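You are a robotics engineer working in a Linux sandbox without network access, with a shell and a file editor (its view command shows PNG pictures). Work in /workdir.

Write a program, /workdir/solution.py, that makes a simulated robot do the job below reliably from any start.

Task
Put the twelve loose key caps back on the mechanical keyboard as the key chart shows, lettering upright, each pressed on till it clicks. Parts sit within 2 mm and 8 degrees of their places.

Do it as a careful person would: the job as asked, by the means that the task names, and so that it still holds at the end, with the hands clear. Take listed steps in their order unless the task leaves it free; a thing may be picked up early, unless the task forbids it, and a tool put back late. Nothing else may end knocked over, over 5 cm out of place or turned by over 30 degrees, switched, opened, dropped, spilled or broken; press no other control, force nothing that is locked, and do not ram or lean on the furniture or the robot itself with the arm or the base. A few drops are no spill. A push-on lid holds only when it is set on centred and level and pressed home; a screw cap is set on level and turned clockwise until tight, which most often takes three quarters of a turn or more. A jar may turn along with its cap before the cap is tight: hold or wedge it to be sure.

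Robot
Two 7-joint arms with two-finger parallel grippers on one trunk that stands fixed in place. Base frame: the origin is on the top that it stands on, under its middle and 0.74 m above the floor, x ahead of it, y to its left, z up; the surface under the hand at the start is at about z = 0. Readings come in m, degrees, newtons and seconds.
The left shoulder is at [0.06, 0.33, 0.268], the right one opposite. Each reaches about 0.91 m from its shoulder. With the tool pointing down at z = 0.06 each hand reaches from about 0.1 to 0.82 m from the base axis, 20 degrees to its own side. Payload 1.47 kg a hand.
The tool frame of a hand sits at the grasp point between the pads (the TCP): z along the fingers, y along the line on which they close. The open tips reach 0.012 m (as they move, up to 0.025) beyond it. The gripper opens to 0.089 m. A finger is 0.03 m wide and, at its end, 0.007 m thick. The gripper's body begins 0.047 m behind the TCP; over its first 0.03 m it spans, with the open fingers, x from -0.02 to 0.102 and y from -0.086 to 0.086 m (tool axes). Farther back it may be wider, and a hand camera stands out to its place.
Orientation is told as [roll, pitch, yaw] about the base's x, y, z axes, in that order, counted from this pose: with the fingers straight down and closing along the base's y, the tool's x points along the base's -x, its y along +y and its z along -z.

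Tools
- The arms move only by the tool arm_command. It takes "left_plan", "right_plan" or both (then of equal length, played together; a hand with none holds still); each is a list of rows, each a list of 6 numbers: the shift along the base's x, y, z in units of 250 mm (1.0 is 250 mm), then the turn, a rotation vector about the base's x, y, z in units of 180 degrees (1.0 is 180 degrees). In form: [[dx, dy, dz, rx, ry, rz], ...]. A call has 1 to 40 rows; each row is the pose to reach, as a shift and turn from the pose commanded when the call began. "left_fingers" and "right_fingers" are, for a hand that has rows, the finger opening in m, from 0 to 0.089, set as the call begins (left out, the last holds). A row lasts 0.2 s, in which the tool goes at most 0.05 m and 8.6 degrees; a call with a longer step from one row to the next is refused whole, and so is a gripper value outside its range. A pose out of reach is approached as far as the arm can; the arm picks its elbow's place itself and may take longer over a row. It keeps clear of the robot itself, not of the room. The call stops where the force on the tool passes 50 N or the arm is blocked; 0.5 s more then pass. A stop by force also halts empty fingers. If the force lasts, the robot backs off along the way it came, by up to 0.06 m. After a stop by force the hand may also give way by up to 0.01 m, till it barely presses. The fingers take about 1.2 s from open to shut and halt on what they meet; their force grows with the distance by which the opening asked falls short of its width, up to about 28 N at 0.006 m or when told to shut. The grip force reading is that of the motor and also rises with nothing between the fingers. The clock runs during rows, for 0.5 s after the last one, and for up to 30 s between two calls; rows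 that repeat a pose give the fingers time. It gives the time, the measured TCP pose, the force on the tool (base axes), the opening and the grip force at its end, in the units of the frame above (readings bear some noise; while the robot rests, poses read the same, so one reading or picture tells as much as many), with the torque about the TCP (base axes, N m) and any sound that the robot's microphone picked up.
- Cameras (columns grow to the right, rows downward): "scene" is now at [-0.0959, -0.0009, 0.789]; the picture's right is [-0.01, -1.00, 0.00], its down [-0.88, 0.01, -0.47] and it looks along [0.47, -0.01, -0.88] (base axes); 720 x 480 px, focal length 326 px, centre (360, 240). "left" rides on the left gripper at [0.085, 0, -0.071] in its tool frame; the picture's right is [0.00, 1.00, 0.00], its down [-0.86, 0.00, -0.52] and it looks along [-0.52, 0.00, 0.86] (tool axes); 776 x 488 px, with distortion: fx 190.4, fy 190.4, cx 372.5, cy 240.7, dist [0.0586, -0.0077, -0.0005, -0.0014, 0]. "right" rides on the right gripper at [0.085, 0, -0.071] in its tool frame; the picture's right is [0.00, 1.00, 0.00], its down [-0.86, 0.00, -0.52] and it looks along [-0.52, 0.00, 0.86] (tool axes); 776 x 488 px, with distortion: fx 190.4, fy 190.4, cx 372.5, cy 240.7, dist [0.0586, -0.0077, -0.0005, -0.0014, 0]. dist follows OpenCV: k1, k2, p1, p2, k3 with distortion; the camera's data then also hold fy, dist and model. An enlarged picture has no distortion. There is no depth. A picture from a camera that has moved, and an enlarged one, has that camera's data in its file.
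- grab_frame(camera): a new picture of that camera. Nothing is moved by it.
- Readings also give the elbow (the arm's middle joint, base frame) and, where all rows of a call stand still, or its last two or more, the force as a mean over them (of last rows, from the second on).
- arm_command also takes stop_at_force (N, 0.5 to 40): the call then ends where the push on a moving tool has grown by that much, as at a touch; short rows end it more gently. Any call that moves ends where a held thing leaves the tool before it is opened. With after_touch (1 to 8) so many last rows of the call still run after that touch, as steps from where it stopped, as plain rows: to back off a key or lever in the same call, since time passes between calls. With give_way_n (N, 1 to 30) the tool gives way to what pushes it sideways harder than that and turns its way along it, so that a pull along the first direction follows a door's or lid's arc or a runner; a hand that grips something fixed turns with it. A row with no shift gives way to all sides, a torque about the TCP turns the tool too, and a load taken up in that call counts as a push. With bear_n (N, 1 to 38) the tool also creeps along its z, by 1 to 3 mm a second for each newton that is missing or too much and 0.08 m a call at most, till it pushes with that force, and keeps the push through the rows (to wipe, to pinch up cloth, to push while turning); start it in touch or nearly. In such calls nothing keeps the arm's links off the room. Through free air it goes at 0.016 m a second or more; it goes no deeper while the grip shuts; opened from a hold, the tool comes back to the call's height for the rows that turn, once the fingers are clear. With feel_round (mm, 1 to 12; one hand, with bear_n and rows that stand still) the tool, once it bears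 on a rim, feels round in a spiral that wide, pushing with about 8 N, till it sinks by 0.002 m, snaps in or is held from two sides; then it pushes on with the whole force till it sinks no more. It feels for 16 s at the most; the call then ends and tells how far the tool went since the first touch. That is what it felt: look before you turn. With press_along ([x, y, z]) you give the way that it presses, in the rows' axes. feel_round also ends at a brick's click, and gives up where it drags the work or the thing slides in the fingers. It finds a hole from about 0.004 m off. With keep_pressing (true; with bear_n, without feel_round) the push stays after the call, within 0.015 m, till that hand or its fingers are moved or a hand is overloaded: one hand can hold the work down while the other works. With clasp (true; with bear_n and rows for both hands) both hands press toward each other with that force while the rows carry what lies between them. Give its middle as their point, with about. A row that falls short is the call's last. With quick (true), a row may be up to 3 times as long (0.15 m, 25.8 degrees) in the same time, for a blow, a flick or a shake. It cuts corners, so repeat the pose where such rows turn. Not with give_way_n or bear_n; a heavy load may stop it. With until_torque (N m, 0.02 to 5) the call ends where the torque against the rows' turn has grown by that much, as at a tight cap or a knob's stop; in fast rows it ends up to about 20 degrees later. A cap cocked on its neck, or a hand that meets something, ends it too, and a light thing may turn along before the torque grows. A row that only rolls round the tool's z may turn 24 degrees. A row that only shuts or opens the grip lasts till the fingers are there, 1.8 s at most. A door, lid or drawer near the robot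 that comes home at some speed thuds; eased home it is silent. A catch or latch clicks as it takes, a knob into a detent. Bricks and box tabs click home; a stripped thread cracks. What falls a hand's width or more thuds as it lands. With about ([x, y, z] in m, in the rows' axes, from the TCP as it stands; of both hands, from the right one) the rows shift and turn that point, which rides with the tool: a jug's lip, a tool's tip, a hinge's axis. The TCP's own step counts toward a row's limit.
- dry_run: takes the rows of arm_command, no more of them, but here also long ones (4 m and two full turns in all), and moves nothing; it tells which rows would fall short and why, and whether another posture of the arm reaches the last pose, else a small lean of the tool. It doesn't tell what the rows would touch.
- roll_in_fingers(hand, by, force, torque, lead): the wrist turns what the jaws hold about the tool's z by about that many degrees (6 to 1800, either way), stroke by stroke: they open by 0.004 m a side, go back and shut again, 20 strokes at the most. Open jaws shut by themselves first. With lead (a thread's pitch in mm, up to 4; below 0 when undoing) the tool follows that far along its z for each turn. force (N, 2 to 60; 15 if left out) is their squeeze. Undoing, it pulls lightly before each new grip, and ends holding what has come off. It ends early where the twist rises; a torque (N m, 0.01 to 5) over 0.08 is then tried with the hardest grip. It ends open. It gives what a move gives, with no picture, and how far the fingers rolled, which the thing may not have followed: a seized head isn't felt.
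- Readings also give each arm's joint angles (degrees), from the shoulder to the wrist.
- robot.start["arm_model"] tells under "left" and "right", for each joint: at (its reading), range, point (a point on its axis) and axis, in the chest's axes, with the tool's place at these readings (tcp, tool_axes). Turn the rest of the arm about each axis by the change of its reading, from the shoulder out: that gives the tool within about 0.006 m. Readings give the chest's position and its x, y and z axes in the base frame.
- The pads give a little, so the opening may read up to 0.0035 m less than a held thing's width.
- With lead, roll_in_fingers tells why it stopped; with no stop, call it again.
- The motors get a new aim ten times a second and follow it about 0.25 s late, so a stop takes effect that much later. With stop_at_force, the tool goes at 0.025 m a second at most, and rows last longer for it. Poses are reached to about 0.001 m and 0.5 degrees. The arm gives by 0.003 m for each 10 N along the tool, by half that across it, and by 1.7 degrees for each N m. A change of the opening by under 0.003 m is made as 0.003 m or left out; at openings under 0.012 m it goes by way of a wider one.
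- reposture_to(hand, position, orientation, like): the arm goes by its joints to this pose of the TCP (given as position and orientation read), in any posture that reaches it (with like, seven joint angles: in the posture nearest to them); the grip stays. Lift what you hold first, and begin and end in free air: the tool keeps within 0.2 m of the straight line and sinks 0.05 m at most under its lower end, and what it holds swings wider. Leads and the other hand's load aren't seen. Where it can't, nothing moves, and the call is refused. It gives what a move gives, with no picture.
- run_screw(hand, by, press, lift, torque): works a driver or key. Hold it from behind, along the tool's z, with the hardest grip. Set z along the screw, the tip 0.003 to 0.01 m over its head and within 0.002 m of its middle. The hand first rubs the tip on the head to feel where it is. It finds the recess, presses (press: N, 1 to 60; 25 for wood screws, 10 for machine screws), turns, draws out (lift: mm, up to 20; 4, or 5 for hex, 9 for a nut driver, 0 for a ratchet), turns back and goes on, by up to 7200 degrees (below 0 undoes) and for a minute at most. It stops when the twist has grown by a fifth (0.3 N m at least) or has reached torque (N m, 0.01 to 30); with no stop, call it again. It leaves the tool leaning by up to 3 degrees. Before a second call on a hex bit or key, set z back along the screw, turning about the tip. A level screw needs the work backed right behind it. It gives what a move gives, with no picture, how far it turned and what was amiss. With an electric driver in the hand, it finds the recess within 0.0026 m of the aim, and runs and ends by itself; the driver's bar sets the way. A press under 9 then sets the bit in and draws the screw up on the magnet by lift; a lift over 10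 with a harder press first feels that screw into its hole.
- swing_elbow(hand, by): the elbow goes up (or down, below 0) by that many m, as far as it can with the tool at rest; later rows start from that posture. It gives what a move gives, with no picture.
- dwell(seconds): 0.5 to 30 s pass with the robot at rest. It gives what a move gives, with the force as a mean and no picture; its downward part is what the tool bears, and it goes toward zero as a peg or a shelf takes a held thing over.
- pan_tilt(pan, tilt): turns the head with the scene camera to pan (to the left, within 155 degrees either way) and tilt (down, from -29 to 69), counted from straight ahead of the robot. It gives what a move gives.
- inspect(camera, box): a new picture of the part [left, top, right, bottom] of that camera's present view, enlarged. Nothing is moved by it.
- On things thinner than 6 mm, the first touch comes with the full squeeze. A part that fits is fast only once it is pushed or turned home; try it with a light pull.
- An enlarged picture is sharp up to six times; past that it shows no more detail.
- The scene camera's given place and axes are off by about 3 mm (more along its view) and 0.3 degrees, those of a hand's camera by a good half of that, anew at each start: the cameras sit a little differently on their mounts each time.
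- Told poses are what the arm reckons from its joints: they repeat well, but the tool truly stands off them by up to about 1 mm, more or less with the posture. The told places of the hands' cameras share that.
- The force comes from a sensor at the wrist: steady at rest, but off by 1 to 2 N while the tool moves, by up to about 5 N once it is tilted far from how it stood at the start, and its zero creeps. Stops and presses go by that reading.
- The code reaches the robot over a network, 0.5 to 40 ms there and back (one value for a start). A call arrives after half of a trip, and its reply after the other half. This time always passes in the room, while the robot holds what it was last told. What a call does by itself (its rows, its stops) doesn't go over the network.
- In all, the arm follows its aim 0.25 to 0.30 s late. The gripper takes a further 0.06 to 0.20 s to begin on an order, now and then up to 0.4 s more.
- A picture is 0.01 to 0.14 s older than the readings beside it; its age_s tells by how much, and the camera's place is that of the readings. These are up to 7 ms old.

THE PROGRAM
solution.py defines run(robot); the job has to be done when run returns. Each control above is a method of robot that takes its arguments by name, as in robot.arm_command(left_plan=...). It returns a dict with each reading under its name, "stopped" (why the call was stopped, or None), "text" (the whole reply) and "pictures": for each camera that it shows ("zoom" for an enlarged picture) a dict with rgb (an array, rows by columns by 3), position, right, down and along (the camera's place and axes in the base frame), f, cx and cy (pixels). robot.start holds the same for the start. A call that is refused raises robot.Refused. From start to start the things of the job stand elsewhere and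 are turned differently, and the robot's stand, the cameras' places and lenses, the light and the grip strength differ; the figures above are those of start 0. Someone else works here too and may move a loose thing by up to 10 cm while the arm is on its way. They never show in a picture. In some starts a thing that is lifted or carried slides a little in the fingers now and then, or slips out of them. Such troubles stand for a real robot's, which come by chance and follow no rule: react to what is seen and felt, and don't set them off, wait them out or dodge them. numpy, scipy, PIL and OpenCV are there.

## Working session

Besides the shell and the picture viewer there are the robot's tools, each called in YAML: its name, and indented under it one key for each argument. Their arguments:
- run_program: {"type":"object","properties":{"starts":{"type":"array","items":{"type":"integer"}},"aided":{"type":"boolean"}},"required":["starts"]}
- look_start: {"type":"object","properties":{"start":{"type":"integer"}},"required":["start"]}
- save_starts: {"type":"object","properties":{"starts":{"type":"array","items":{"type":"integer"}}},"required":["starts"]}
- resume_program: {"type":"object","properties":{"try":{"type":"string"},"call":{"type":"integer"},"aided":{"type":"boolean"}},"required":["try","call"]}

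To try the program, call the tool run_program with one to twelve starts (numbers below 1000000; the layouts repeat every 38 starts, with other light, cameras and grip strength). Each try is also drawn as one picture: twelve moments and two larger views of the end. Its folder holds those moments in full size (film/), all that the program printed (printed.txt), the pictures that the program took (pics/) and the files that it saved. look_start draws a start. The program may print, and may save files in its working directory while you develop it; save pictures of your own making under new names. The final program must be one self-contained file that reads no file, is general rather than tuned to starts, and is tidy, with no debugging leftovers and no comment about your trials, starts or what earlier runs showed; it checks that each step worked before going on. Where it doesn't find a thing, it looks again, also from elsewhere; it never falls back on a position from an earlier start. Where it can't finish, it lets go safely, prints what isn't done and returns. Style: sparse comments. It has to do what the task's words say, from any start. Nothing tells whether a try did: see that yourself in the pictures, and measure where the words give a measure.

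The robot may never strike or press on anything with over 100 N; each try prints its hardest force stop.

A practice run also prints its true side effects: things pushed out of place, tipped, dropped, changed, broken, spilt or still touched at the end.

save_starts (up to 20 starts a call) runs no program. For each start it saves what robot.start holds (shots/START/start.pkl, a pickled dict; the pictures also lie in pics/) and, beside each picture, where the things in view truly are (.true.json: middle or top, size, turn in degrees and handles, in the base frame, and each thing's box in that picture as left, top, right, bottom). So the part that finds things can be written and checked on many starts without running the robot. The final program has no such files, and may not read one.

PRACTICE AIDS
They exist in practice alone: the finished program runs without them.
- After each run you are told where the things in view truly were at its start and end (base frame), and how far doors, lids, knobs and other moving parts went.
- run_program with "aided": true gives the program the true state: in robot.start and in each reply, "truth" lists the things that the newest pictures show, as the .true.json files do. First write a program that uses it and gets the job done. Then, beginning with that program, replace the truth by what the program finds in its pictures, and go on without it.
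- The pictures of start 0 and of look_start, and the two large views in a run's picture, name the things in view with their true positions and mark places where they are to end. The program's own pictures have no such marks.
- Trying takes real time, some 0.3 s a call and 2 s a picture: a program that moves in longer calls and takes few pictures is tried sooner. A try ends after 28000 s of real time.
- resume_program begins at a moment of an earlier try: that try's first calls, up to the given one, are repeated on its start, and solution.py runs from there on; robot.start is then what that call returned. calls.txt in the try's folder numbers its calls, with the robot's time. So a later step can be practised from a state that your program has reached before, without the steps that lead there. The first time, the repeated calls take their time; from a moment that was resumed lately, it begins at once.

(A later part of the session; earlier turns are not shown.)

```bash
cd /workdir; for s in 68 81 84 76 111; do echo "=== $s"; grep -n -B5 -A3 TROUBLE runs/048_start$s/notes.txt | grep -v -E "False \[|True \[|^--" | cut -c1-190; done
```

```text
=== 68
127-  examine 3 0.989 0.076 [-2.1 -4.9  0. ] -0.0
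128-  gripped 0.0159 27.0 [ 0.2 -0.3 -0.7] False
129-  in hand 3 0.99 p [ 4.9  0.1 29.8] r -0.5 w 0.0159
130-@ 225 t 225.0
131-  DROP at [ 0.3577 -0.3515  0.0994] stopped (right hand): the held thing left the tool; the commanded pose is now the measured one None
132:TROUBLE a cap slipped out of the fingers
133-@ 228 t 228.5 back off
134-@ 229 t 230.7
135-  mount left [ 82.7641  -0.7936 -65.993 ] 0.9375
181-  examine 4 0.986 0.100 [ 0.2 -1.8  0. ] 0.2
182-  gripped 0.0159 26.4 [-0.2 -0.1 -0.2] False
183-  in hand 4 0.982 p [ 5.  -0.1 30.3] r -0.0 w 0.0159
184-@ 315 t 314.1
185-  DROP at [ 0.3423 -0.3589  0.0959] stopped (right hand): the held thing left the tool; the commanded pose is now the measured one None
186:TROUBLE a cap slipped out of the fingers
187-@ 318 t 318.8 back off
188-@ 319 t 321.0
189-  travel right 1 1 off 0.7 t 323.8
294-  on slot 8 0.988 [0.9 0.1 0. ] -0.1
295-@ 503 t 540.8
296-F5 0 [ 0.1527 -0.3357  0.    ] 140 0 -24 30 0 0.034 False left [73. 70.  1. 34. 21. 87. 60.] 178
297-  travel right 1 1 off 0.7 t 545.9
298-  travel left 3 3 off 1.0 t 552.0
299:TROUBLE the left hand cannot go on from there
300-@ 509 t 552.0 back off
301-@ 511 t 554.5
302-  travel left 4 5 off 0.3 t 560.7
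303-  keyboard 0.79 [ 281.9 -396.8] -90.1 0.82 [ 278.1 -399.1] -90.0 0.83 [ 280.5 -400.9] -89.8
305-@ 527 t 562.3
306-F5 0 [ 0.1527 -0.3357  0.    ] 140 0 -24 30 0 0.034 False left [65. 71. 25. 35. -2. 86. 66.] 189
307-  travel left 5 6 off 1.5 t 577.6
308:TROUBLE the left hand cannot go on from there
309-@ 535 t 577.6 back off
310-@ 537 t 580.1
311-  travel left 5 6 off 0.7 t 588.7
312-  keyboard 0.79 [ 281.9 -396.7] -90.0 0.82 [ 278.4 -399. ] -90.0 0.83 [ 280.7 -400.9] -89.8
314-@ 552 t 588.7
315-F5 0 [ 0.1527 -0.3357  0.    ] 140 0 -24 30 0 0.034 False left [ 60.  75.  45.  34. -21.  87.  72.] 201
316-  travel left 2 3 off 0.9 t 600.7
317:TROUBLE the left hand cannot go on from there
318-@ 557 t 600.7 back off
319-@ 559 t 603.2
320-  travel left 2 3 off 0.2 t 611.0
321-  keyboard 0.79 [ 281.9 -396.8] -90.1 0.82 [ 278.4 -398.6] -89.9 0.83 [ 280.9 -400.5] -89.8
323-@ 571 t 611.0
324-F5 0 [ 0.1527 -0.3357  0.    ] 140 0 -24 30 0 0.034 False left [ 80.  72. -24.  32.  43.  92.  55.] 207
325-  travel left 2 3 off 1.0 t 622.8
326:TROUBLE the left hand cannot go on from there
327-@ 576 t 622.8 back off
328-@ 578 t 626.1
329-  travel left 2 3 off 0.5 t 630.6
352-@ 627 t 670.3
353-F5 0 [ 0.1527 -0.3357  0.    ] 140 0 -24 45 0.003 0.034 False left [72. 57.  0. 60. 25. 71. 68.] 89
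354-  travel right 1 1 off 0.3 t 675.0
355-  travel left 1 2 off 0.8 t 678.9
356-  examine 5 0.983 0.094 [-1. -1.  0.] -0.4
357:TROUBLE the left hand does not reach
358-@ 638 t 684.1 back off
359-@ 641 t 688.8
360-  travel left 1 2 off 0.3 t 692.0
=== 81
202-  on slot 6 0.989 [-0.1  0.   0. ] 0.1
203-@ 359 t 375.4
204-F8 0 [-0.0072  0.2361  0.    ] 7 90 -24 0 0 0.034 False right [  52.   27.   40.  127.  -60.   15. -135.] 76
205-  travel left 1 2 off 2.2 t 382.3
206:TROUBLE no clear way for the right arm
207-@ 362 t 382.3 back off
208-@ 362 t 382.3
209-  keyboard 0.69 [179.6  42.7] -89.8 0.81 [177.7  52.8] -89.6 0.78 [179.4  51.7] -89.8
211-@ 374 t 391.5
212-F8 0 [-0.0072  0.2361  0.    ] 7 270 24 0 0 0.034 False right [ 52.  27.  40. 127. -60.  15.  45.] 124
213-  travel right 3 4 off 0.7 t 404.1
214:TROUBLE the right hand cannot go on from there
215-@ 380 t 404.1 back off
216-@ 382 t 406.6
217-  travel right 9 10 off 0.3 t 425.1
328-  outline 0 0.49 [-2.2 12.7  0. ] 96
329-  examine 9 0.977 0.112 [-2.4 10.6  0. ] -0.7
330-@ 609 t 696.6
331-F9 0 [0.0395 0.2561 0.    ] 96 0 -34 -15 0.003 0.034 False right [  49.   29.   41.  125. -100.   18.  -86.] 238
332-  travel right 3 3 off 0.4 t 701.9
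333:TROUBLE the right hand cannot go on from there
334-@ 613 t 701.9 back off
335-@ 615 t 704.4
336-  travel right 3 4 off 0.4 t 714.4
337-  keyboard 0.69 [179.6  42.7] -89.7 0.82 [177.5  52.2] -89.6 0.78 [178.1  52.7] -89.8
339-@ 631 t 714.4
340-F9 0 [0.0395 0.2561 0.    ] 96 0 -34 -15 0.003 0.034 False left [ 79. -25.  26. 170.  11.  68.  -8.] 255
341-  travel left 2 3 off 0.7 t 724.5
342:TROUBLE the left hand cannot go on from there
343-@ 636 t 724.5 back off
344-@ 638 t 726.9
345-  travel left 3 4 off 0.3 t 733.0
346-  keyboard 0.69 [179.6  42.8] -89.7 0.82 [177.6  52.7] -89.6 0.78 [179.6  51.9] -89.8
348-@ 651 t 733.0
349-F9 0 [0.0395 0.2561 0.    ] 96 0 -34 -15 0.003 0.034 False left [102. -23.  -0. 170.   1.  66.   1.] 254
350-  travel left 2 3 off 2.2 t 744.0
351:TROUBLE the left hand cannot go on from there
352-@ 656 t 744.0 back off
353-@ 658 t 746.3
354-  travel left 2 3 off 0.2 t 751.3
=== 84
111-  on slot 6 0.986 [ 0.7 -0.4  0. ] -0.1
112-@ 204 t 212.4
113-F3 0 [ 0.1991 -0.3195  0.    ] -157 0 0 0 -0.005 0.03 False left [ 60.  52.  29.  71. -26.  63. 114.] 106
114-  travel left 1 1 off 2.0 t 217.9
115-  examine 3 0.990 0.077 [-6.6  3.4  0. ] 0.1
116:TROUBLE the left hand does not reach
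117-@ 210 t 219.5 back off
118-@ 211 t 220.7
119-  travel left 1 2 off 0.5 t 224.7
141-  on slot 7 0.986 [-0.3 -0.2  0. ] 0.1
142-@ 255 t 261.8
143-F3 0 [ 0.1991 -0.3195  0.    ] -157 0 0 0 -0.005 0.03 False left [ 78.  49.  -0.  72.   0.  60. 101.] 156
144-  travel left 1 1 off 0.5 t 265.8
145-  examine 3 0.981 0.078 [-5.8  3.1  0. ] 0.1
146:TROUBLE the left hand does not reach
147-@ 261 t 267.3 back off
148-@ 262 t 268.5
149-  travel left 1 2 off 0.1 t 272.9
=== 76
189-F1 0 [0.1821 0.3489 0.    ] -142 0 0 0 0.005 0.03 False right [ 65.  60.  29.  57. -27.  69.  53.] 400
190-  SPLIT @ 319 1 right [42.0, 23.0, 31.0, 114.0, -16.0, 47.0, -9.0] [53.0, 41.0, 30.0, 85.0, -21.0, 58.0, 22.0]
191-  SPLIT @ 320 1 right [54.0, 42.0, 29.0, 85.0, -21.0, 58.0, 22.0] [65.0, 60.0, 29.0, 57.0, -27.0, 69.0, 53.0]
192-  SPLIT @ 320 0 right [54.0, 42.0, 29.0, 85.0, -21.0, 58.0, 22.0] [59.0, 51.0, 29.0, 71.0, -24.0, 64.0, 37.0]
193-  SPLIT @ 321 0 right [60.0, 50.0, 28.0, 71.0, -23.0, 63.0, 37.0] [65.0, 60.0, 29.0, 57.0, -27.0, 69.0, 53.0]
194:TROUBLE the right arm finds no way
195-@ 321 t 358.3 back off
196-@ 322 t 359.6
197-  travel right 2 2 off 0.3 t 364.5
263-F1 0 [0.1821 0.3489 0.    ] -142 0 0 0 0.005 0.03 False right [80. 56.  0. 58. -0. 66. 42.] 472
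264-  SPLIT @ 460 1 right [62.0, -4.0, 1.0, 146.0, 0.0, 37.0, 152.0] [71.0, 26.0, 1.0, 102.0, 0.0, 52.0, 97.0]
265-  SPLIT @ 461 1 right [70.0, 26.0, 2.0, 102.0, -0.0, 52.0, 97.0] [80.0, 56.0, 0.0, 58.0, -0.0, 66.0, 42.0]
266-  SPLIT @ 461 0 right [70.0, 26.0, 2.0, 102.0, -0.0, 52.0, 97.0] [75.0, 41.0, 1.0, 80.0, -0.0, 59.0, 70.0]
267-  SPLIT @ 462 0 right [74.0, 41.0, 2.0, 80.0, -1.0, 59.0, 70.0] [80.0, 56.0, 0.0, 58.0, -0.0, 66.0, 42.0]
268:TROUBLE the right arm finds no way
269-@ 462 t 534.4 back off
270-@ 463 t 535.7
271-  travel right 2 2 off 0.3 t 540.9
359-  travel right 2 2 off 0.4 t 738.2
360-  examine 1 0.991 0.100 [-0.5  0.3  0. ] -4.1
361-  gripped 0.0159 28.1 [ 0.1 -0.1  0. ] False
362-  in hand 1 0.977 p [-4.7 -0.1 30.5] r 0.0 w 0.0159
363-  DROP at [0.2637 0.2927 0.0688] stopped in row 9 (right hand): the held thing left the tool; the commanded pose is now the measured one None
364:TROUBLE a cap slipped out of the fingers
365-@ 634 t 746.7 back off
366-@ 635 t 748.9
367-  travel right 3 3 off 0.3 t 755.2
=== 111
162-  examine 3 0.975 0.074 [0.6 2.9 0. ] 0.0
163-  gripped 0.0156 28.2 [-0.6  0.2  1. ] False
164-  in hand 3 0.989 p [ 4.9 -0.3 31.5] r 0.0 w 0.0156
165-@ 290 t 292.6
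166-  DROP at [ 0.3174 -0.5924  0.0847] stopped (right hand): the held thing left the tool; the commanded pose is now the measured one None
167:TROUBLE a cap slipped out of the fingers
168-@ 292 t 295.3 back off
169-@ 293 t 297.5
170-  travel right 1 2 off 1.2 t 303.0
312-  examine 4 0.974 0.100 [1.1 1.1 0. ] -0.2
313-  gripped 0.016 27.8 [-0.3  0.  -0.1] False
314-  in hand 4 0.984 p [-0.9 -0.  30.4] r -0.2 w 0.016
315-@ 549 t 607.7
316-  DROP at [ 0.3346 -0.5846  0.0778] stopped (right hand): the held thing left the tool; the commanded pose is now the measured one None
317:TROUBLE a cap slipped out of the fingers
318-@ 551 t 610.2 back off
319-@ 552 t 612.4
320-  travel right 1 2 off 0.3 t 618.0
```

run_program:
  starts: [78,79,87,89,92,93,97,98,102,105,109,113]

```text
start 78: the program ran to its end; ended at 660 s after 587 calls; force stops 0; side effects: none; picture: runs/049_start78/film.png
truly, at the start (base frame, m): key cap middle [0.191, 0.413, 0.006], turned 140.0 degrees; key cap middle [0.33, 0.19, 0.006], turned -114.0 degrees; key cap middle [0.35, -0.295, 0.006], turned -33.0 degrees; key cap middle [0.116, -0.171, 0.006], turned 14.0 degrees; key cap middle [-0.013, -0.183, 0.006], turned -168.0 degrees; key cap middle [0.222, 0.25, 0.006], turned 154.0 degrees; key cap middle [0.162, -0.27, 0.006], turned 128.0 degrees; key cap middle [-0.001, 0.249, 0.006], turned 50.0 degrees; key cap middle [0.289, 0.314, 0.006], turned -72.0 degrees; key cap middle [0.432, 0.174, 0.006], turned -106.0 degrees; key cap middle [0.224, -0.408, 0.006], turned -49.0 degrees; key cap middle [0.368, -0.119, 0.006], turned 20.0 degrees; key chart middle [0.496, -0.075, 0.089], turned -89.0 degrees; mechanical keyboard middle [0.23, 0.0, 0.018], turned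 -90.0 degrees
truly, at the end (base frame, m): key cap middle [0.284, 0.127, 0.03], turned -90.0 degrees; key cap middle [0.284, 0.107, 0.03], turned -90.0 degrees; key cap middle [0.284, 0.088, 0.03], turned -90.0 degrees; key cap middle [0.284, 0.069, 0.03], turned -90.0 degrees; key cap middle [0.284, 0.041, 0.03], turned -90.0 degrees; key cap middle [0.284, 0.022, 0.03], turned -90.0 degrees; key cap middle [0.284, 0.003, 0.03], turned -90.0 degrees; key cap middle [0.285, -0.016, 0.03], turned -90.0 degrees; key cap middle [0.285, -0.045, 0.03], turned -90.0 degrees; key cap middle [0.285, -0.064, 0.03], turned -90.0 degrees; key cap middle [0.285, -0.083, 0.03], turned -90.0 degrees; key cap middle [0.285, -0.102, 0.03], turned -90.0 degrees
TROUBLE no cap is between the fingers
All twelve caps are on.

start 79: the program ran to its end; ended at 806 s after 746 calls; force stops 0; side effects: none; picture: runs/049_start79/film.png
truly, at the start (base frame, m): key cap middle [0.216, -0.11, 0.006], turned -48.0 degrees; key cap middle [0.218, -0.19, 0.006], turned -115.0 degrees; key cap middle [0.264, -0.699, 0.006], turned -2.0 degrees; key cap middle [0.032, -0.588, 0.006], turned -88.0 degrees; key cap middle [0.235, -0.64, 0.006], turned -39.0 degrees; key cap middle [0.402, -0.086, 0.006], turned -104.0 degrees; key cap middle [0.302, -0.638, 0.006], turned -110.0 degrees; key cap middle [0.129, -0.454, 0.006], turned -159.0 degrees; key cap middle [0.025, -0.186, 0.006], turned -25.0 degrees; key cap middle [0.406, -0.285, 0.006], turned -88.0 degrees; key cap middle [0.312, -0.744, 0.006], turned -103.0 degrees; key cap middle [0.381, -0.589, 0.006], turned 153.0 degrees; colour ink cartridge middle [0.321, 0.299, 0.11], turned -90.0 degrees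; black ink cartridge middle [0.321, 0.326, 0.11], turned -90.0 degrees; clogged print head middle [0.316, 0.31, 0.095], turned -90.0 degrees; inkjet printer middle [0.34, 0.31, 0.063], turned -90.0 degrees
truly, at the end (base frame, m): key cap middle [0.335, -0.274, 0.03], turned -90.0 degrees; key cap middle [0.335, -0.293, 0.03], turned -90.0 degrees; key cap middle [0.335, -0.312, 0.03], turned -90.0 degrees; key cap middle [0.335, -0.331, 0.03], turned -90.0 degrees; key cap middle [0.335, -0.36, 0.03], turned -90.0 degrees; key cap middle [0.335, -0.379, 0.03], turned -90.0 degrees; key cap middle [0.335, -0.398, 0.03], turned -90.0 degrees; key cap middle [0.335, -0.417, 0.03], turned -91.0 degrees; key cap middle [0.335, -0.445, 0.03], turned -90.0 degrees; key cap middle [0.335, -0.464, 0.03], turned -90.0 degrees; key cap middle [0.335, -0.483, 0.03], turned -90.0 degrees; key cap middle [0.335, -0.502, 0.03], turned -90.0 degrees
TROUBLE no cap is between the fingers
TROUBLE a cap slipped out of the fingers
TROUBLE a cap slipped out of the fingers
All twelve caps are on.

start 87: the program ran to its end; ended at 534 s after 507 calls; force stops 0; side effects: none; picture: runs/049_start87/film.png
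truly, at the start (base frame, m): key cap middle [0.321, -0.079, 0.006], turned 26.0 degrees; key cap middle [0.36, -0.162, 0.006], turned -130.0 degrees; key cap middle [0.24, -0.661, 0.006], turned -154.0 degrees; key cap middle [0.11, -0.724, 0.006], turned 13.0 degrees; key cap middle [0.181, -0.449, 0.006], turned -35.0 degrees; key cap middle [0.412, -0.116, 0.006], turned -31.0 degrees; key cap middle [0.172, -0.588, 0.006], turned 85.0 degrees; key cap middle [0.149, -0.287, 0.006], turned -99.0 degrees; key cap middle [0.208, -0.104, 0.006], turned 71.0 degrees; key cap middle [0.408, -0.237, 0.006], turned 164.0 degrees; key cap middle [0.355, -0.669, 0.006], turned -94.0 degrees; key cap middle [0.383, -0.46, 0.006], turned -110.0 degrees; colour ink cartridge middle [0.321, 0.299, 0.11], turned -90.0 degrees; key chart middle [0.516, -0.338, 0.089], turned -89.0 degrees; black ink cartridge middle [0.321, 0.326, 0.11], turned -90.0 degrees; clogged print head middle [0.316, 0.31, 0.095], turned -90.0 degrees
truly, at the end (base frame, m): key cap middle [0.335, -0.274, 0.03], turned -90.0 degrees; key cap middle [0.335, -0.293, 0.03], turned -90.0 degrees; key cap middle [0.335, -0.312, 0.03], turned -90.0 degrees; key cap middle [0.335, -0.331, 0.03], turned -90.0 degrees; key cap middle [0.335, -0.36, 0.03], turned -90.0 degrees; key cap middle [0.335, -0.379, 0.03], turned -90.0 degrees; key cap middle [0.335, -0.398, 0.03], turned -90.0 degrees; key cap middle [0.335, -0.417, 0.03], turned -90.0 degrees; key cap middle [0.335, -0.445, 0.03], turned -90.0 degrees; key cap middle [0.335, -0.464, 0.03], turned -90.0 degrees; key cap middle [0.335, -0.483, 0.03], turned -90.0 degrees; key cap middle [0.335, -0.502, 0.03], turned -90.0 degrees
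All twelve caps are on.

start 89: the program ran to its end; ended at 560 s after 560 calls; force stops 0; side effects: none; picture: runs/049_start89/film.png
truly, at the start (base frame, m): key cap middle [0.276, -0.038, 0.006], turned 36.0 degrees; key cap middle [0.308, -0.126, 0.006], turned -93.0 degrees; key cap middle [0.216, -0.755, 0.006], turned 32.0 degrees; key cap middle [0.125, -0.624, 0.006], turned 50.0 degrees; key cap middle [0.084, -0.446, 0.006], turned -93.0 degrees; key cap middle [0.365, -0.044, 0.006], turned -3.0 degrees; key cap middle [0.341, -0.65, 0.006], turned -79.0 degrees; key cap middle [0.178, -0.219, 0.006], turned -19.0 degrees; key cap middle [0.148, -0.039, 0.006], turned -129.0 degrees; key cap middle [0.404, -0.22, 0.006], turned 21.0 degrees; key cap middle [0.441, -0.685, 0.006], turned 29.0 degrees; key cap middle [0.39, -0.301, 0.006], turned -113.0 degrees; key chart middle [0.542, -0.359, 0.089], turned -98.0 degrees; colour ink cartridge middle [0.321, 0.299, 0.11], turned -90.0 degrees; inkjet printer middle [0.34, 0.31, 0.063], turned -90.0 degrees; clogged print head middle [0.316, 0.31, 0.095], turned -90.0 degrees
truly, at the end (base frame, m): key cap middle [0.334, -0.273, 0.03], turned -90.0 degrees; key cap middle [0.334, -0.292, 0.03], turned -90.0 degrees; key cap middle [0.335, -0.311, 0.03], turned -90.0 degrees; key cap middle [0.335, -0.33, 0.03], turned -90.0 degrees; key cap middle [0.335, -0.359, 0.03], turned -90.0 degrees; key cap middle [0.335, -0.378, 0.03], turned -90.0 degrees; key cap middle [0.335, -0.397, 0.03], turned -90.0 degrees; key cap middle [0.335, -0.416, 0.03], turned -90.0 degrees; key cap middle [0.335, -0.445, 0.03], turned -90.0 degrees; key cap middle [0.335, -0.464,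 0.03], turned -90.0 degrees; key cap middle [0.335, -0.483, 0.03], turned -90.0 degrees; key cap middle [0.335, -0.502, 0.03], turned -90.0 degrees
TROUBLE no cap is between the fingers
All twelve caps are on.

start 92: the program ran to its end; ended at 624 s after 575 calls; force stops 0; side effects: none; picture: runs/049_start92/film.png
truly, at the start (base frame, m): key cap middle [0.165, -0.076, 0.006], turned 159.0 degrees; key cap middle [0.388, -0.214, 0.006], turned 37.0 degrees; key cap middle [0.471, -0.66, 0.006], turned 118.0 degrees; key cap middle [0.161, -0.61, 0.006], turned 119.0 degrees; key cap middle [0.17, -0.416, 0.006], turned -105.0 degrees; key cap middle [0.292, -0.188, 0.006], turned -164.0 degrees; key cap middle [0.31, -0.629, 0.006], turned 1.0 degrees; key cap middle [0.195, -0.168, 0.006], turned -150.0 degrees; key cap middle [0.119, -0.106, 0.006], turned 80.0 degrees; key cap middle [0.379, -0.113, 0.006], turned 67.0 degrees; key cap middle [0.363, -0.623, 0.006], turned -169.0 degrees; key cap middle [0.411, -0.536, 0.006], turned -77.0 degrees; colour ink cartridge middle [0.321, 0.299, 0.11], turned -90.0 degrees; black ink cartridge middle [0.321, 0.326, 0.11], turned -90.0 degrees; clogged print head middle [0.316, 0.31, 0.095], turned -90.0 degrees; inkjet printer middle [0.34, 0.31, 0.063], turned -90.0 degrees
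truly, at the end (base frame, m): key cap middle [0.335, -0.274, 0.03], turned -90.0 degrees; key cap middle [0.335, -0.293, 0.03], turned -90.0 degrees; key cap middle [0.335, -0.312, 0.03], turned -90.0 degrees; key cap middle [0.335, -0.331, 0.03], turned -90.0 degrees; key cap middle [0.335, -0.359, 0.03], turned -90.0 degrees; key cap middle [0.335, -0.378, 0.03], turned -90.0 degrees; key cap middle [0.335, -0.398, 0.03], turned -90.0 degrees; key cap middle [0.335, -0.417, 0.03], turned -90.0 degrees; key cap middle [0.335, -0.445, 0.03], turned -90.0 degrees; key cap middle [0.335, -0.464, 0.03], turned -90.0 degrees; key cap middle [0.335, -0.483, 0.03], turned -90.0 degrees; key cap middle [0.335, -0.502, 0.03], turned -90.0 degrees
TROUBLE a cap is not where it was
All twelve caps are on.

start 93: the program ran to its end; ended at 485 s after 477 calls; force stops 0; side effects: none; picture: runs/049_start93/film.png
truly, at the start (base frame, m): key cap middle [0.407, -0.075, 0.006], turned -38.0 degrees; key cap middle [0.398, -0.183, 0.006], turned -104.0 degrees; key cap middle [0.333, -0.762, 0.006], turned -139.0 degrees; key cap middle [0.077, -0.715, 0.006], turned -29.0 degrees; key cap middle [0.175, -0.393, 0.006], turned -146.0 degrees; key cap middle [0.304, -0.135, 0.006], turned -160.0 degrees; key cap middle [0.167, -0.636, 0.006], turned -153.0 degrees; key cap middle [0.138, -0.114, 0.006], turned -171.0 degrees; key cap middle [0.202, -0.05, 0.006], turned 174.0 degrees; key cap middle [0.382, -0.299, 0.006], turned -161.0 degrees; key cap middle [0.322, -0.679, 0.006], turned -116.0 degrees; key cap middle [0.385, -0.566, 0.006], turned -161.0 degrees; colour ink cartridge middle [0.321, 0.299, 0.11], turned -90.0 degrees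; black ink cartridge middle [0.321, 0.326, 0.11], turned -90.0 degrees; clogged print head middle [0.316, 0.31, 0.095], turned -90.0 degrees; inkjet printer middle [0.34, 0.31, 0.063], turned -90.0 degrees
truly, at the end (base frame, m): key cap middle [0.335, -0.274, 0.03], turned -90.0 degrees; key cap middle [0.335, -0.293, 0.03], turned -90.0 degrees; key cap middle [0.335, -0.312, 0.03], turned -90.0 degrees; key cap middle [0.335, -0.331, 0.03], turned -90.0 degrees; key cap middle [0.335, -0.36, 0.03], turned -90.0 degrees; key cap middle [0.335, -0.379, 0.03], turned -90.0 degrees; key cap middle [0.335, -0.398, 0.03], turned -90.0 degrees; key cap middle [0.335, -0.417, 0.03], turned -90.0 degrees; key cap middle [0.335, -0.445, 0.03], turned -91.0 degrees; key cap middle [0.335, -0.464, 0.03], turned -90.0 degrees; key cap middle [0.335, -0.483, 0.03], turned -90.0 degrees; key cap middle [0.335, -0.502, 0.03], turned -90.0 degrees
TROUBLE no cap is between the fingers
All twelve caps are on.

start 97: the program ran to its end; ended at 517 s after 494 calls; force stops 0; side effects: none; picture: runs/049_start97/film.png
truly, at the start (base frame, m): key cap middle [0.195, -0.104, 0.006], turned -123.0 degrees; key cap middle [0.295, -0.089, 0.006], turned -33.0 degrees; key cap middle [0.13, -0.575, 0.006], turned 120.0 degrees; key cap middle [0.117, -0.666, 0.006], turned -83.0 degrees; key cap middle [0.008, -0.432, 0.006], turned 89.0 degrees; key cap middle [0.293, 0.018, 0.006], turned 160.0 degrees; key cap middle [0.195, -0.568, 0.006], turned -38.0 degrees; key cap middle [0.243, -0.063, 0.006], turned 17.0 degrees; key cap middle [0.093, 0.048, 0.006], turned -8.0 degrees; key cap middle [0.341, -0.369, 0.006], turned 7.0 degrees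; key cap middle [0.272, -0.653, 0.006], turned -32.0 degrees; key cap middle [0.333, -0.478, 0.006], turned 154.0 degrees; key chart middle [0.5, -0.263, 0.089], turned -102.0 degrees; mechanical keyboard middle [0.23, -0.35, 0.018], turned -90.0 degrees
truly, at the end (base frame, m): key cap middle [0.285, -0.224, 0.03], turned -90.0 degrees; key cap middle [0.285, -0.243, 0.03], turned -90.0 degrees; key cap middle [0.285, -0.262, 0.03], turned -90.0 degrees; key cap middle [0.285, -0.281, 0.03], turned -90.0 degrees; key cap middle [0.285, -0.309, 0.03], turned -90.0 degrees; key cap middle [0.285, -0.329, 0.03], turned -90.0 degrees; key cap middle [0.285, -0.348, 0.03], turned -90.0 degrees; key cap middle [0.285, -0.367, 0.03], turned -90.0 degrees; key cap middle [0.285, -0.395, 0.03], turned -91.0 degrees; key cap middle [0.285, -0.414, 0.03], turned -90.0 degrees; key cap middle [0.285, -0.433, 0.03], turned -90.0 degrees; key cap middle [0.285, -0.452, 0.03], turned -90.0 degrees
All twelve caps are on.

start 98: the program ran to its end; ended at 589 s after 539 calls; force stops 0; side effects: none; picture: runs/049_start98/film.png
truly, at the start (base frame, m): key cap middle [0.292, -0.038, 0.006], turned 178.0 degrees; key cap middle [0.363, -0.044, 0.006], turned 147.0 degrees; key cap middle [0.236, -0.642, 0.006], turned 28.0 degrees; key cap middle [0.08, -0.565, 0.006], turned 41.0 degrees; key cap middle [0.217, -0.52, 0.006], turned 75.0 degrees; key cap middle [0.305, 0.038, 0.006], turned -24.0 degrees; key cap middle [0.329, -0.567, 0.006], turned -136.0 degrees; key cap middle [0.16, -0.281, 0.006], turned 15.0 degrees; key cap middle [0.383, -0.167, 0.006], turned 100.0 degrees; key cap middle [0.374, -0.643, 0.006], turned 74.0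 degrees; key cap middle [0.391, -0.317, 0.006], turned 64.0 degrees; key chart middle [0.511, -0.368, 0.089], turned -94.0 degrees; mechanical keyboard middle [0.28, -0.3, 0.018], turned -90.0 degrees
truly, at the end (base frame, m): key cap middle [0.335, -0.174, 0.03], turned -90.0 degrees; key cap middle [0.335, -0.193, 0.03], turned -90.0 degrees; key cap middle [0.335, -0.212, 0.03], turned -90.0 degrees; key cap middle [0.335, -0.231, 0.03], turned -90.0 degrees; key cap middle [0.335, -0.26, 0.03], turned -90.0 degrees; key cap middle [0.335, -0.279, 0.03], turned -90.0 degrees; key cap middle [0.335, -0.298, 0.03], turned -90.0 degrees; key cap middle [0.335, -0.317, 0.03], turned -90.0 degrees; key cap middle [0.335, -0.345, 0.03], turned -90.0 degrees; key cap middle [0.335, -0.364, 0.03], turned -90.0 degrees; key cap middle [0.335, -0.383, 0.03], turned -90.0 degrees; key cap middle [0.335, -0.402, 0.03], turned -90.0 degrees
TROUBLE no cap is between the fingers
All twelve caps are on.

start 102: the program ran to its end; ended at 631 s after 586 calls; force stops 0; side effects: none; picture: runs/049_start102/film.png
truly, at the start (base frame, m): key cap middle [0.315, -0.017, 0.006], turned 6.0 degrees; key cap middle [0.232, -0.065, 0.006], turned -40.0 degrees; key cap middle [0.191, -0.597, 0.006], turned -115.0 degrees; key cap middle [0.139, -0.571, 0.006], turned 57.0 degrees; key cap middle [0.135, -0.26, 0.006], turned 20.0 degrees; key cap middle [0.256, 0.019, 0.006], turned -102.0 degrees; key cap middle [0.381, -0.569, 0.006], turned -5.0 degrees; key cap middle [0.111, -0.115, 0.006], turned -21.0 degrees; key cap middle [0.124, -0.054, 0.006], turned -153.0 degrees; key cap middle [0.414, -0.204, 0.006], turned -95.0 degrees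; key cap middle [0.213, -0.732, 0.006], turned 170.0 degrees; key cap middle [0.32, -0.519, 0.006], turned -46.0 degrees; key chart middle [0.561, -0.291, 0.089], turned -103.0 degrees; mechanical keyboard middle [0.28, -0.3, 0.018], turned -90.0 degrees
truly, at the end (base frame, m): key cap middle [0.334, -0.174, 0.03], turned -90.0 degrees; key cap middle [0.334, -0.193, 0.03], turned -90.0 degrees; key cap middle [0.334, -0.212, 0.03], turned -90.0 degrees; key cap middle [0.334, -0.231, 0.03], turned -90.0 degrees; key cap middle [0.334, -0.26, 0.03], turned -90.0 degrees; key cap middle [0.334, -0.279, 0.03], turned -90.0 degrees; key cap middle [0.334, -0.298, 0.03], turned -90.0 degrees; key cap middle [0.334, -0.317, 0.03], turned -90.0 degrees; key cap middle [0.334, -0.345, 0.03], turned -90.0 degrees; key cap middle [0.334, -0.365, 0.03], turned -90.0 degrees; key cap middle [0.334, -0.384, 0.03], turned -90.0 degrees; key cap middle [0.334, -0.403, 0.03], turned -90.0 degrees
TROUBLE a cap slipped out of the fingers
All twelve caps are on.

start 105: the program ran to its end; ended at 488 s after 466 calls; force stops 0; side effects: none; picture: runs/049_start105/film.png
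truly, at the start (base frame, m): key cap middle [0.247, -0.033, 0.006], turned 49.0 degrees; key cap middle [0.349, -0.102, 0.006], turned -83.0 degrees; key cap middle [0.298, -0.725, 0.006], turned 162.0 degrees; key cap middle [0.166, -0.674, 0.006], turned -67.0 degrees; key cap middle [0.149, -0.587, 0.006], turned 31.0 degrees; key cap middle [0.332, -0.004, 0.006], turned -78.0 degrees; key cap middle [0.093, -0.644, 0.006], turned 146.0 degrees; key cap middle [0.076, -0.114, 0.006], turned -167.0 degrees; key cap middle [0.137, 0.041, 0.006], turned 179.0 degrees; key cap middle [0.338, -0.293, 0.006], turned -137.0 degrees; key cap middle [0.241, -0.646, 0.006], turned -35.0 degrees; key cap middle [0.241, -0.572, 0.006], turned 114.0 degrees
truly, at the end (base frame, m): key cap middle [0.285, -0.223, 0.03], turned -90.0 degrees; key cap middle [0.285, -0.242, 0.03], turned -89.0 degrees; key cap middle [0.285, -0.262, 0.03], turned -90.0 degrees; key cap middle [0.285, -0.281, 0.03], turned -90.0 degrees; key cap middle [0.285, -0.309, 0.03], turned -90.0 degrees; key cap middle [0.285, -0.328, 0.03], turned -90.0 degrees; key cap middle [0.285, -0.347, 0.03], turned -90.0 degrees; key cap middle [0.285, -0.366, 0.03], turned -90.0 degrees; key cap middle [0.285, -0.395, 0.03], turned -90.0 degrees; key cap middle [0.285, -0.414, 0.03], turned -90.0 degrees; key cap middle [0.285, -0.433, 0.03], turned -90.0 degrees; key cap middle [0.285, -0.452, 0.03], turned -90.0 degrees
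All twelve caps are on.

start 109: the program ran to its end; ended at 746 s after 696 calls; force stops 0; side effects: none; picture: runs/049_start109/film.png
truly, at the start (base frame, m): key cap middle [0.303, 0.304, 0.006], turned -70.0 degrees; key cap middle [0.231, 0.324, 0.006], turned -149.0 degrees; key cap middle [0.244, -0.367, 0.006], turned 84.0 degrees; key cap middle [0.238, -0.229, 0.006], turned -57.0 degrees; key cap middle [0.068, 0.075, 0.006], turned 107.0 degrees; key cap middle [0.232, 0.468, 0.006], turned -76.0 degrees; key cap middle [0.103, -0.054, 0.006], turned 139.0 degrees; key cap middle [0.007, 0.099, 0.006], turned 46.0 degrees; key cap middle [0.129, 0.394, 0.006], turned -173.0 degrees; key cap middle [0.358, 0.11, 0.006], turned 161.0 degrees; key cap middle [0.341, -0.249, 0.006], turned -131.0 degrees; key cap middle [0.359, 0.028, 0.006], turned -72.0 degrees; key chart middle [0.482, 0.069, 0.089], turned -90.0 degrees; mechanical keyboard middle [0.23, 0.05, 0.018], turned -90.0 degrees
truly, at the end (base frame, m): key cap middle [0.285, 0.176, 0.03], turned -90.0 degrees; key cap middle [0.285, 0.157, 0.03], turned -90.0 degrees; key cap middle [0.285, 0.138, 0.03], turned -90.0 degrees; key cap middle [0.285, 0.119, 0.03], turned -90.0 degrees; key cap middle [0.285, 0.091, 0.03], turned -90.0 degrees; key cap middle [0.285, 0.072, 0.03], turned -90.0 degrees; key cap middle [0.285, 0.053, 0.03], turned -90.0 degrees; key cap middle [0.285, 0.034, 0.03], turned -90.0 degrees; key cap middle [0.285, 0.005, 0.03], turned -90.0 degrees; key cap middle [0.285, -0.014, 0.03], turned -90.0 degrees; key cap middle [0.285, -0.033, 0.03], turned -89.0 degrees; key cap middle [0.285, -0.052, 0.03], turned -90.0 degrees
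TROUBLE a cap is not where it was
TROUBLE the left hand cannot go on from there
TROUBLE the left hand cannot go on from there
TROUBLE the left hand cannot go on from there
TROUBLE the left hand cannot go on from there
TROUBLE the left hand cannot go on from there
TROUBLE the left hand cannot go on from there
TROUBLE the left hand cannot go on from there
TROUBLE the left hand cannot go on from there
TROUBLE the left hand cannot go on from there
All twelve caps are on.

start 113: the program ran to its end; ended at 596 s after 532 calls; force stops 0; side effects: none; picture: runs/049_start113/film.png
truly, at the start (base frame, m): key cap middle [0.28, 0.0, 0.006], turned 3.0 degrees; key cap middle [0.205, -0.046, 0.006], turned -111.0 degrees; key cap middle [0.395, -0.522, 0.006], turned 29.0 degrees; key cap middle [0.1, -0.648, 0.006], turned -26.0 degrees; key cap middle [0.207, -0.663, 0.006], turned -65.0 degrees; key cap middle [0.329, -0.052, 0.006], turned -124.0 degrees; key cap middle [0.277, -0.524, 0.006], turned -72.0 degrees; key cap middle [0.109, -0.18, 0.006], turned 114.0 degrees; key cap middle [0.074, -0.076, 0.006], turned 132.0 degrees; key cap middle [0.232, -0.086, 0.006], turned -168.0 degrees; key cap middle [0.351, -0.705, 0.006], turned 121.0 degrees; key cap middle [0.272, -0.679, 0.006], turned -24.0 degrees; key chart middle [0.54, -0.262, 0.089], turned -71.0 degrees; mechanical keyboard middle [0.28, -0.3, 0.018], turned -90.0 degrees
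truly, at the end (base frame, m): key cap middle [0.334, -0.174, 0.03], turned -90.0 degrees; key cap middle [0.334, -0.193, 0.03], turned -89.0 degrees; key cap middle [0.334, -0.212, 0.03], turned -90.0 degrees; key cap middle [0.334, -0.231, 0.03], turned -90.0 degrees; key cap middle [0.334, -0.259, 0.03], turned -90.0 degrees; key cap middle [0.334, -0.279, 0.03], turned -90.0 degrees; key cap middle [0.334, -0.298, 0.03], turned -90.0 degrees; key cap middle [0.334, -0.317, 0.03], turned -90.0 degrees; key cap middle [0.335, -0.345, 0.03], turned -90.0 degrees; key cap middle [0.335, -0.364, 0.03], turned -90.0 degrees; key cap middle [0.335, -0.383, 0.03], turned -90.0 degrees; key cap middle [0.335, -0.402, 0.03], turned -89.0 degrees
All twelve caps are on.
```

```bash
cd /workdir && for s in 78 79 89 93 98; do echo "=== $s"; grep -B4 "no cap is between" runs/049_start$s/notes.txt | cut -c1-130; n=$(grep -B6 "no cap is between" runs/049_start$s/notes.txt | grep -o "^F[0-9]*" | tail -1); sed -n '/no cap is between/,$p' runs/049_start$s/notes.txt | grep -m1 "^$n " | cut -c1-60; done; echo; grep -E "^F8|^FNone|TROUBLE" runs/049_start109/notes.txt | cut -c1-130
```

```text
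=== 78
F4 0 [ 0.1138 -0.1703  0.    ] 15 90 12 0 0 0.034 False left [ 38.  19.  45. 133. -34.  25.  34.] 2
  travel left 2 2 off 0.2 t 236.4
  examine 4 0.987 0.100 [ 2.5 -0.8  0. ] -0.1
  gripped 0.0 18.6 [-0.3  0.2  0.1] False
TROUBLE no cap is between the fingers
F4 0 [ 0.0442 -0.1818 -0.    ] 17 0 34 0 0 0.034 False left 
=== 79
F1 0 [ 0.2178 -0.1142  0.    ] -48 0 0 0 0.0 0.03 False right [ 29. -25.  30. 168.  21.  36. -93.] 27
  travel right 1 1 off 2.3 t 156.3
  examine 1 0.973 0.100 [-1.4  5.2  0. ] 0.2
  gripped 0.0 22.9 [ 0.   0.3 -0.4] False
TROUBLE no cap is between the fingers
F1 0 [ 0.1738 -0.0698  0.    ] -50 180 0 0 -0.0 0.03 False r
=== 89
F12 0 [ 0.3887 -0.2996  0.    ] -114 0 0 0 0.005 0.03 False right [-24. -10.  32. 156.  10.  33. -68.] 16
  travel right 1 1 off 0.6 t 52.9
  examine 12 0.978 0.152 [1.2 0.2 0. ] 0.2
  gripped 0.0 23.2 [ 0.1  0.2 -0.1] False
TROUBLE no cap is between the fingers
F12 0 [ 0.463  -0.2527  0.    ] -129 90 0 0 0 0.03 False rig
=== 93
F8 0 [ 0.1309 -0.1134  0.    ] -170 0 0 0 -0.005 0.03 False right [ 73. -34.  -0. 176.   0.  38.  63.] 95
  travel right 1 1 off 2.4 t 358.2
  examine 8 0.987 0.086 [ 7.7 -0.7  0. ] 0.1
  gripped 0.0 22.6 [-0.1  0.2  0.2] False
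TROUBLE no cap is between the fingers
F8 0 [ 0.1401 -0.0361  0.    ] 170 0 0 0 -0.005 0.03 False r
=== 98
F2 0 [ 0.3648 -0.0456  0.    ] 146 0 0 0 -0.005 0.03 False right [ 44.   6.  -0. 140.   0.  35.  77.] 0
  travel right 1 1 off 6.4 t 134.0
  examine 2 0.984 0.145 [-2.   1.4  0. ] 0.3
  gripped 0.0 21.4 [-0.5 -0.2  0.4] False
TROUBLE no cap is between the fingers
F2 0 [ 0.3478 -0.0985  0.    ] 147 90 0 0 0 0.034 False righ

TROUBLE a cap is not where it was
F8 0 [0.0061 0.0962 0.    ] 46 180 0 0 -0.0 0.03 False left [ 80. -33.  30. 173.  25.  39. 132.] 141
TROUBLE the left hand cannot go on from there
TROUBLE the left hand cannot go on from there
TROUBLE the left hand cannot go on from there
TROUBLE the left hand cannot go on from there
TROUBLE the left hand cannot go on from there
TROUBLE the left hand cannot go on from there
TROUBLE the left hand cannot go on from there
TROUBLE the left hand cannot go on from there
TROUBLE the left hand cannot go on from there
```

```bash
cd /workdir && sed -n '/^F8 0 \[0.0061/,$p' runs/049_start109/notes.txt | grep -v -E "False \[|True \[|keyboard" | head -48 | cut -c1-150; n=$(grep -A1 -m1 "cannot go on" runs/049_start109/notes.txt | grep -o "@ [0-9]*" | cut -c3-); awk -v n=$n '$1>=n-3 && $1<=n+45 && $3=="rep"' runs/049_start109/moves.txt | cut -c1-140
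```

```text
F8 0 [0.0061 0.0962 0.    ] 46 180 0 0 -0.0 0.03 False left [ 80. -33.  30. 173.  25.  39. 132.] 141
  travel left 2 3 off 2.0 t 169.9
  examine 8 0.986 0.086 [0.5 2.1 0. ] -0.1
  gripped 0.016 27.8 [-0.3  0.1  0.2] False
  in hand 8 0.985 p [ 0.1 -0.1 30.7] r 0.0 w 0.016
@ 189 t 177.2
  travel left 3 3 off 1.9 t 182.9
  row [8, 9] [ 0.1 -0.1  0.6] -0.3 -90.04
  in hand 8 0.98 p [ 0.  -0.1 30.7] r -0.0 w 0.016
  seat 8 nb [] rubbed 0 nudge [0. 0.] True
  on slot 8 0.987 [ 0.7 -0.2 -0. ] 0.3
@ 212 t 201.1
F3 0 [ 0.2461 -0.3746  0.    ] 84 0 12 0 0 0.034 False left [ 74.  52.   0.  70.   6.  48. -26.] 0
  travel left 1 1 off 1.6 t 207.5
  examine 3 0.989 0.078 [-2.9  7.4  0. ] 0.1
  gripped 0.016 28.0 [0.2 0.2 0.6] False
  in hand 3 0.989 p [-2.5 -0.1 31.1] r 0.6 w 0.016
@ 224 t 217.6
  travel left 2 2 off 2.1 t 221.9
  put down [ 0.23 -0.22  0.  ] -30.0 [-0.1 -0.   0.1]
@ 232 t 230.6
F3 0 [ 0.23 -0.22  0.  ] -30 180 0 0 -0.005 0.03 False left [ 73.  30.   0. 103.  -0.  47.  43.] 0
  travel left 1 1 off 0.7 t 235.0
  examine 3 0.990 0.080 [-0.1  0.1  0. ] 0.5
  gripped 0.016 28.0 [ 0.1  0.2 -0.1] False
  in hand 3 0.979 p [ 5.3 -0.1 30.4] r -0.1 w 0.016
@ 240 t 242.2
  travel left 1 1 off 1.4 t 244.6
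  row [3, 5, 6, 7] [-0.2  0.1 -0.1] -0.3 -90.07
  in hand 3 0.985 p [ 5.3  0.1 30.4] r -0.1 w 0.016
  seat 3 nb [1] rubbed 0 nudge [0. 0.] True
  on slot 3 0.985 [ 0.6 -0.2 -0. ] -0.0
@ 260 t 261.5
F2 0 [0.2313 0.3233 0.    ] -149 0 0 0 0.005 0.03 False right [75. 52. -0. 65.  0. 62. 44.] 0
  travel left 1 1 off 0.6 t 264.2
  travel right 1 2 off 0.5 t 267.2
  mount right [ 84.1013  -0.1981 -69.6443] 0.9125
  examine 2 0.983 0.138 [ 0.  1. -0.] -0.0
  gripped 0.0165 28.5 [-0.5  0.  -0.7] False
  in hand 2 0.977 p [-5.1  0.  29.8] r 0.2 w 0.0165
@ 274 t 277.9
  travel right 2 2 off 0.8 t 280.8
  row [1, 2] [ 0.6 -0.9  0.5] 0.2 -90.01
  in hand 2 0.976 p [-5.   0.  29.8] r -0.0 w 0.0165
  seat 2 nb [1] rubbed 0 nudge [0. 0.] True
  on slot 2 0.970 [-1.6  0.1  0. ] 0.1
@ 294 t 297.3
F1 0 [ 0.3048  0.3028 -0.    ] -70 0 0 0 0.005 0.03 False right [ 69.  53.   0.  64.   0.  63. -41.] 0
381 393.8 rep l  at [0.3139 0.3401 0.0772] [-22.8  25.  -34.8] F [-0.6  0.4 -0.8] w 0.0336 [ 40   3 -45 142   5  69 142]  
382 395.0 rep l  at [0.1842 0.3993 0.0454] [ 0.2 61.9  6.9] F [-1.1  0.4 -0.9] w 0.0336 [ 41  30 -53 144  10  80 157]  
386 400.4 rep l  at [0.3938 0.3421 0.2428] [-35.8  -9.3 -91.6] F [-0.7  0.4 -0.6] w 0.0297 [ 21   5 -27 110   5 103  78]  
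387 402.7 rep l  at [0.3208 0.3302 0.5743] [  0.1   0.  179.9] F [0.2 0.3 0.2] w 0.0297 [  0 -20   0  75   0 125   0]  
398 411.7 rep l  at [0.3697 0.4429 0.251 ] [ 39.3 -14.8 101.3] F [-0.6  0.9 -0.8] w 0.0336 [-34   6  24 109 -13 106 -82]  
399 414.1 rep l  at [0.1841 0.4002 0.0456] [ 0.  61.8  6.8] F [-1.4  0.3 -1.1] w 0.0336 [ -72   30   53  143  -25   86 -164]  
403 418.8 rep l  at [0.3714 0.4407 0.254 ] [ 38.2 -14.6 101.5] F [-0.5  0.9 -1. ] w 0.0297 [-36   5  26 109 -13 106 -82]  
404 421.1 rep l  at [0.3203 0.33   0.5748] [  -0.2    0.  -179.8] F [ 0.1  0.4 -0.1] w 0.0297 [  0 -20   0  75   0 125   0]  
414 428.6 rep l  at [0.1806 0.4171 0.0951] [  -1.3  -33.6 -156.8] F [-0.8  0.4 -0.6] w 0.0336 [ 22 -34 -54 161 -26  79  18]  
415 429.4 rep l  at [0.1578 0.4052 0.0639] [  -0.1  -34.1 -158. ] F [-0.7  0.3 -0.7] w 0.0336 [ 22 -33 -58 166 -29  73  18]  
419 432.9 rep l  at [0.1878 0.4352 0.126 ] [  -1.9  -31.4 -156.1] F [-0.9  0.2 -0.9] w 0.0297 [ 18 -37 -49 157 -25  85  17]  
420 435.2 rep l  at [0.3216 0.3297 0.5743] [  -0.1    0.1 -179.8] F [0.2 0.4 0.1] w 0.0297 [  0 -20   0  75   0 125   0]  
```

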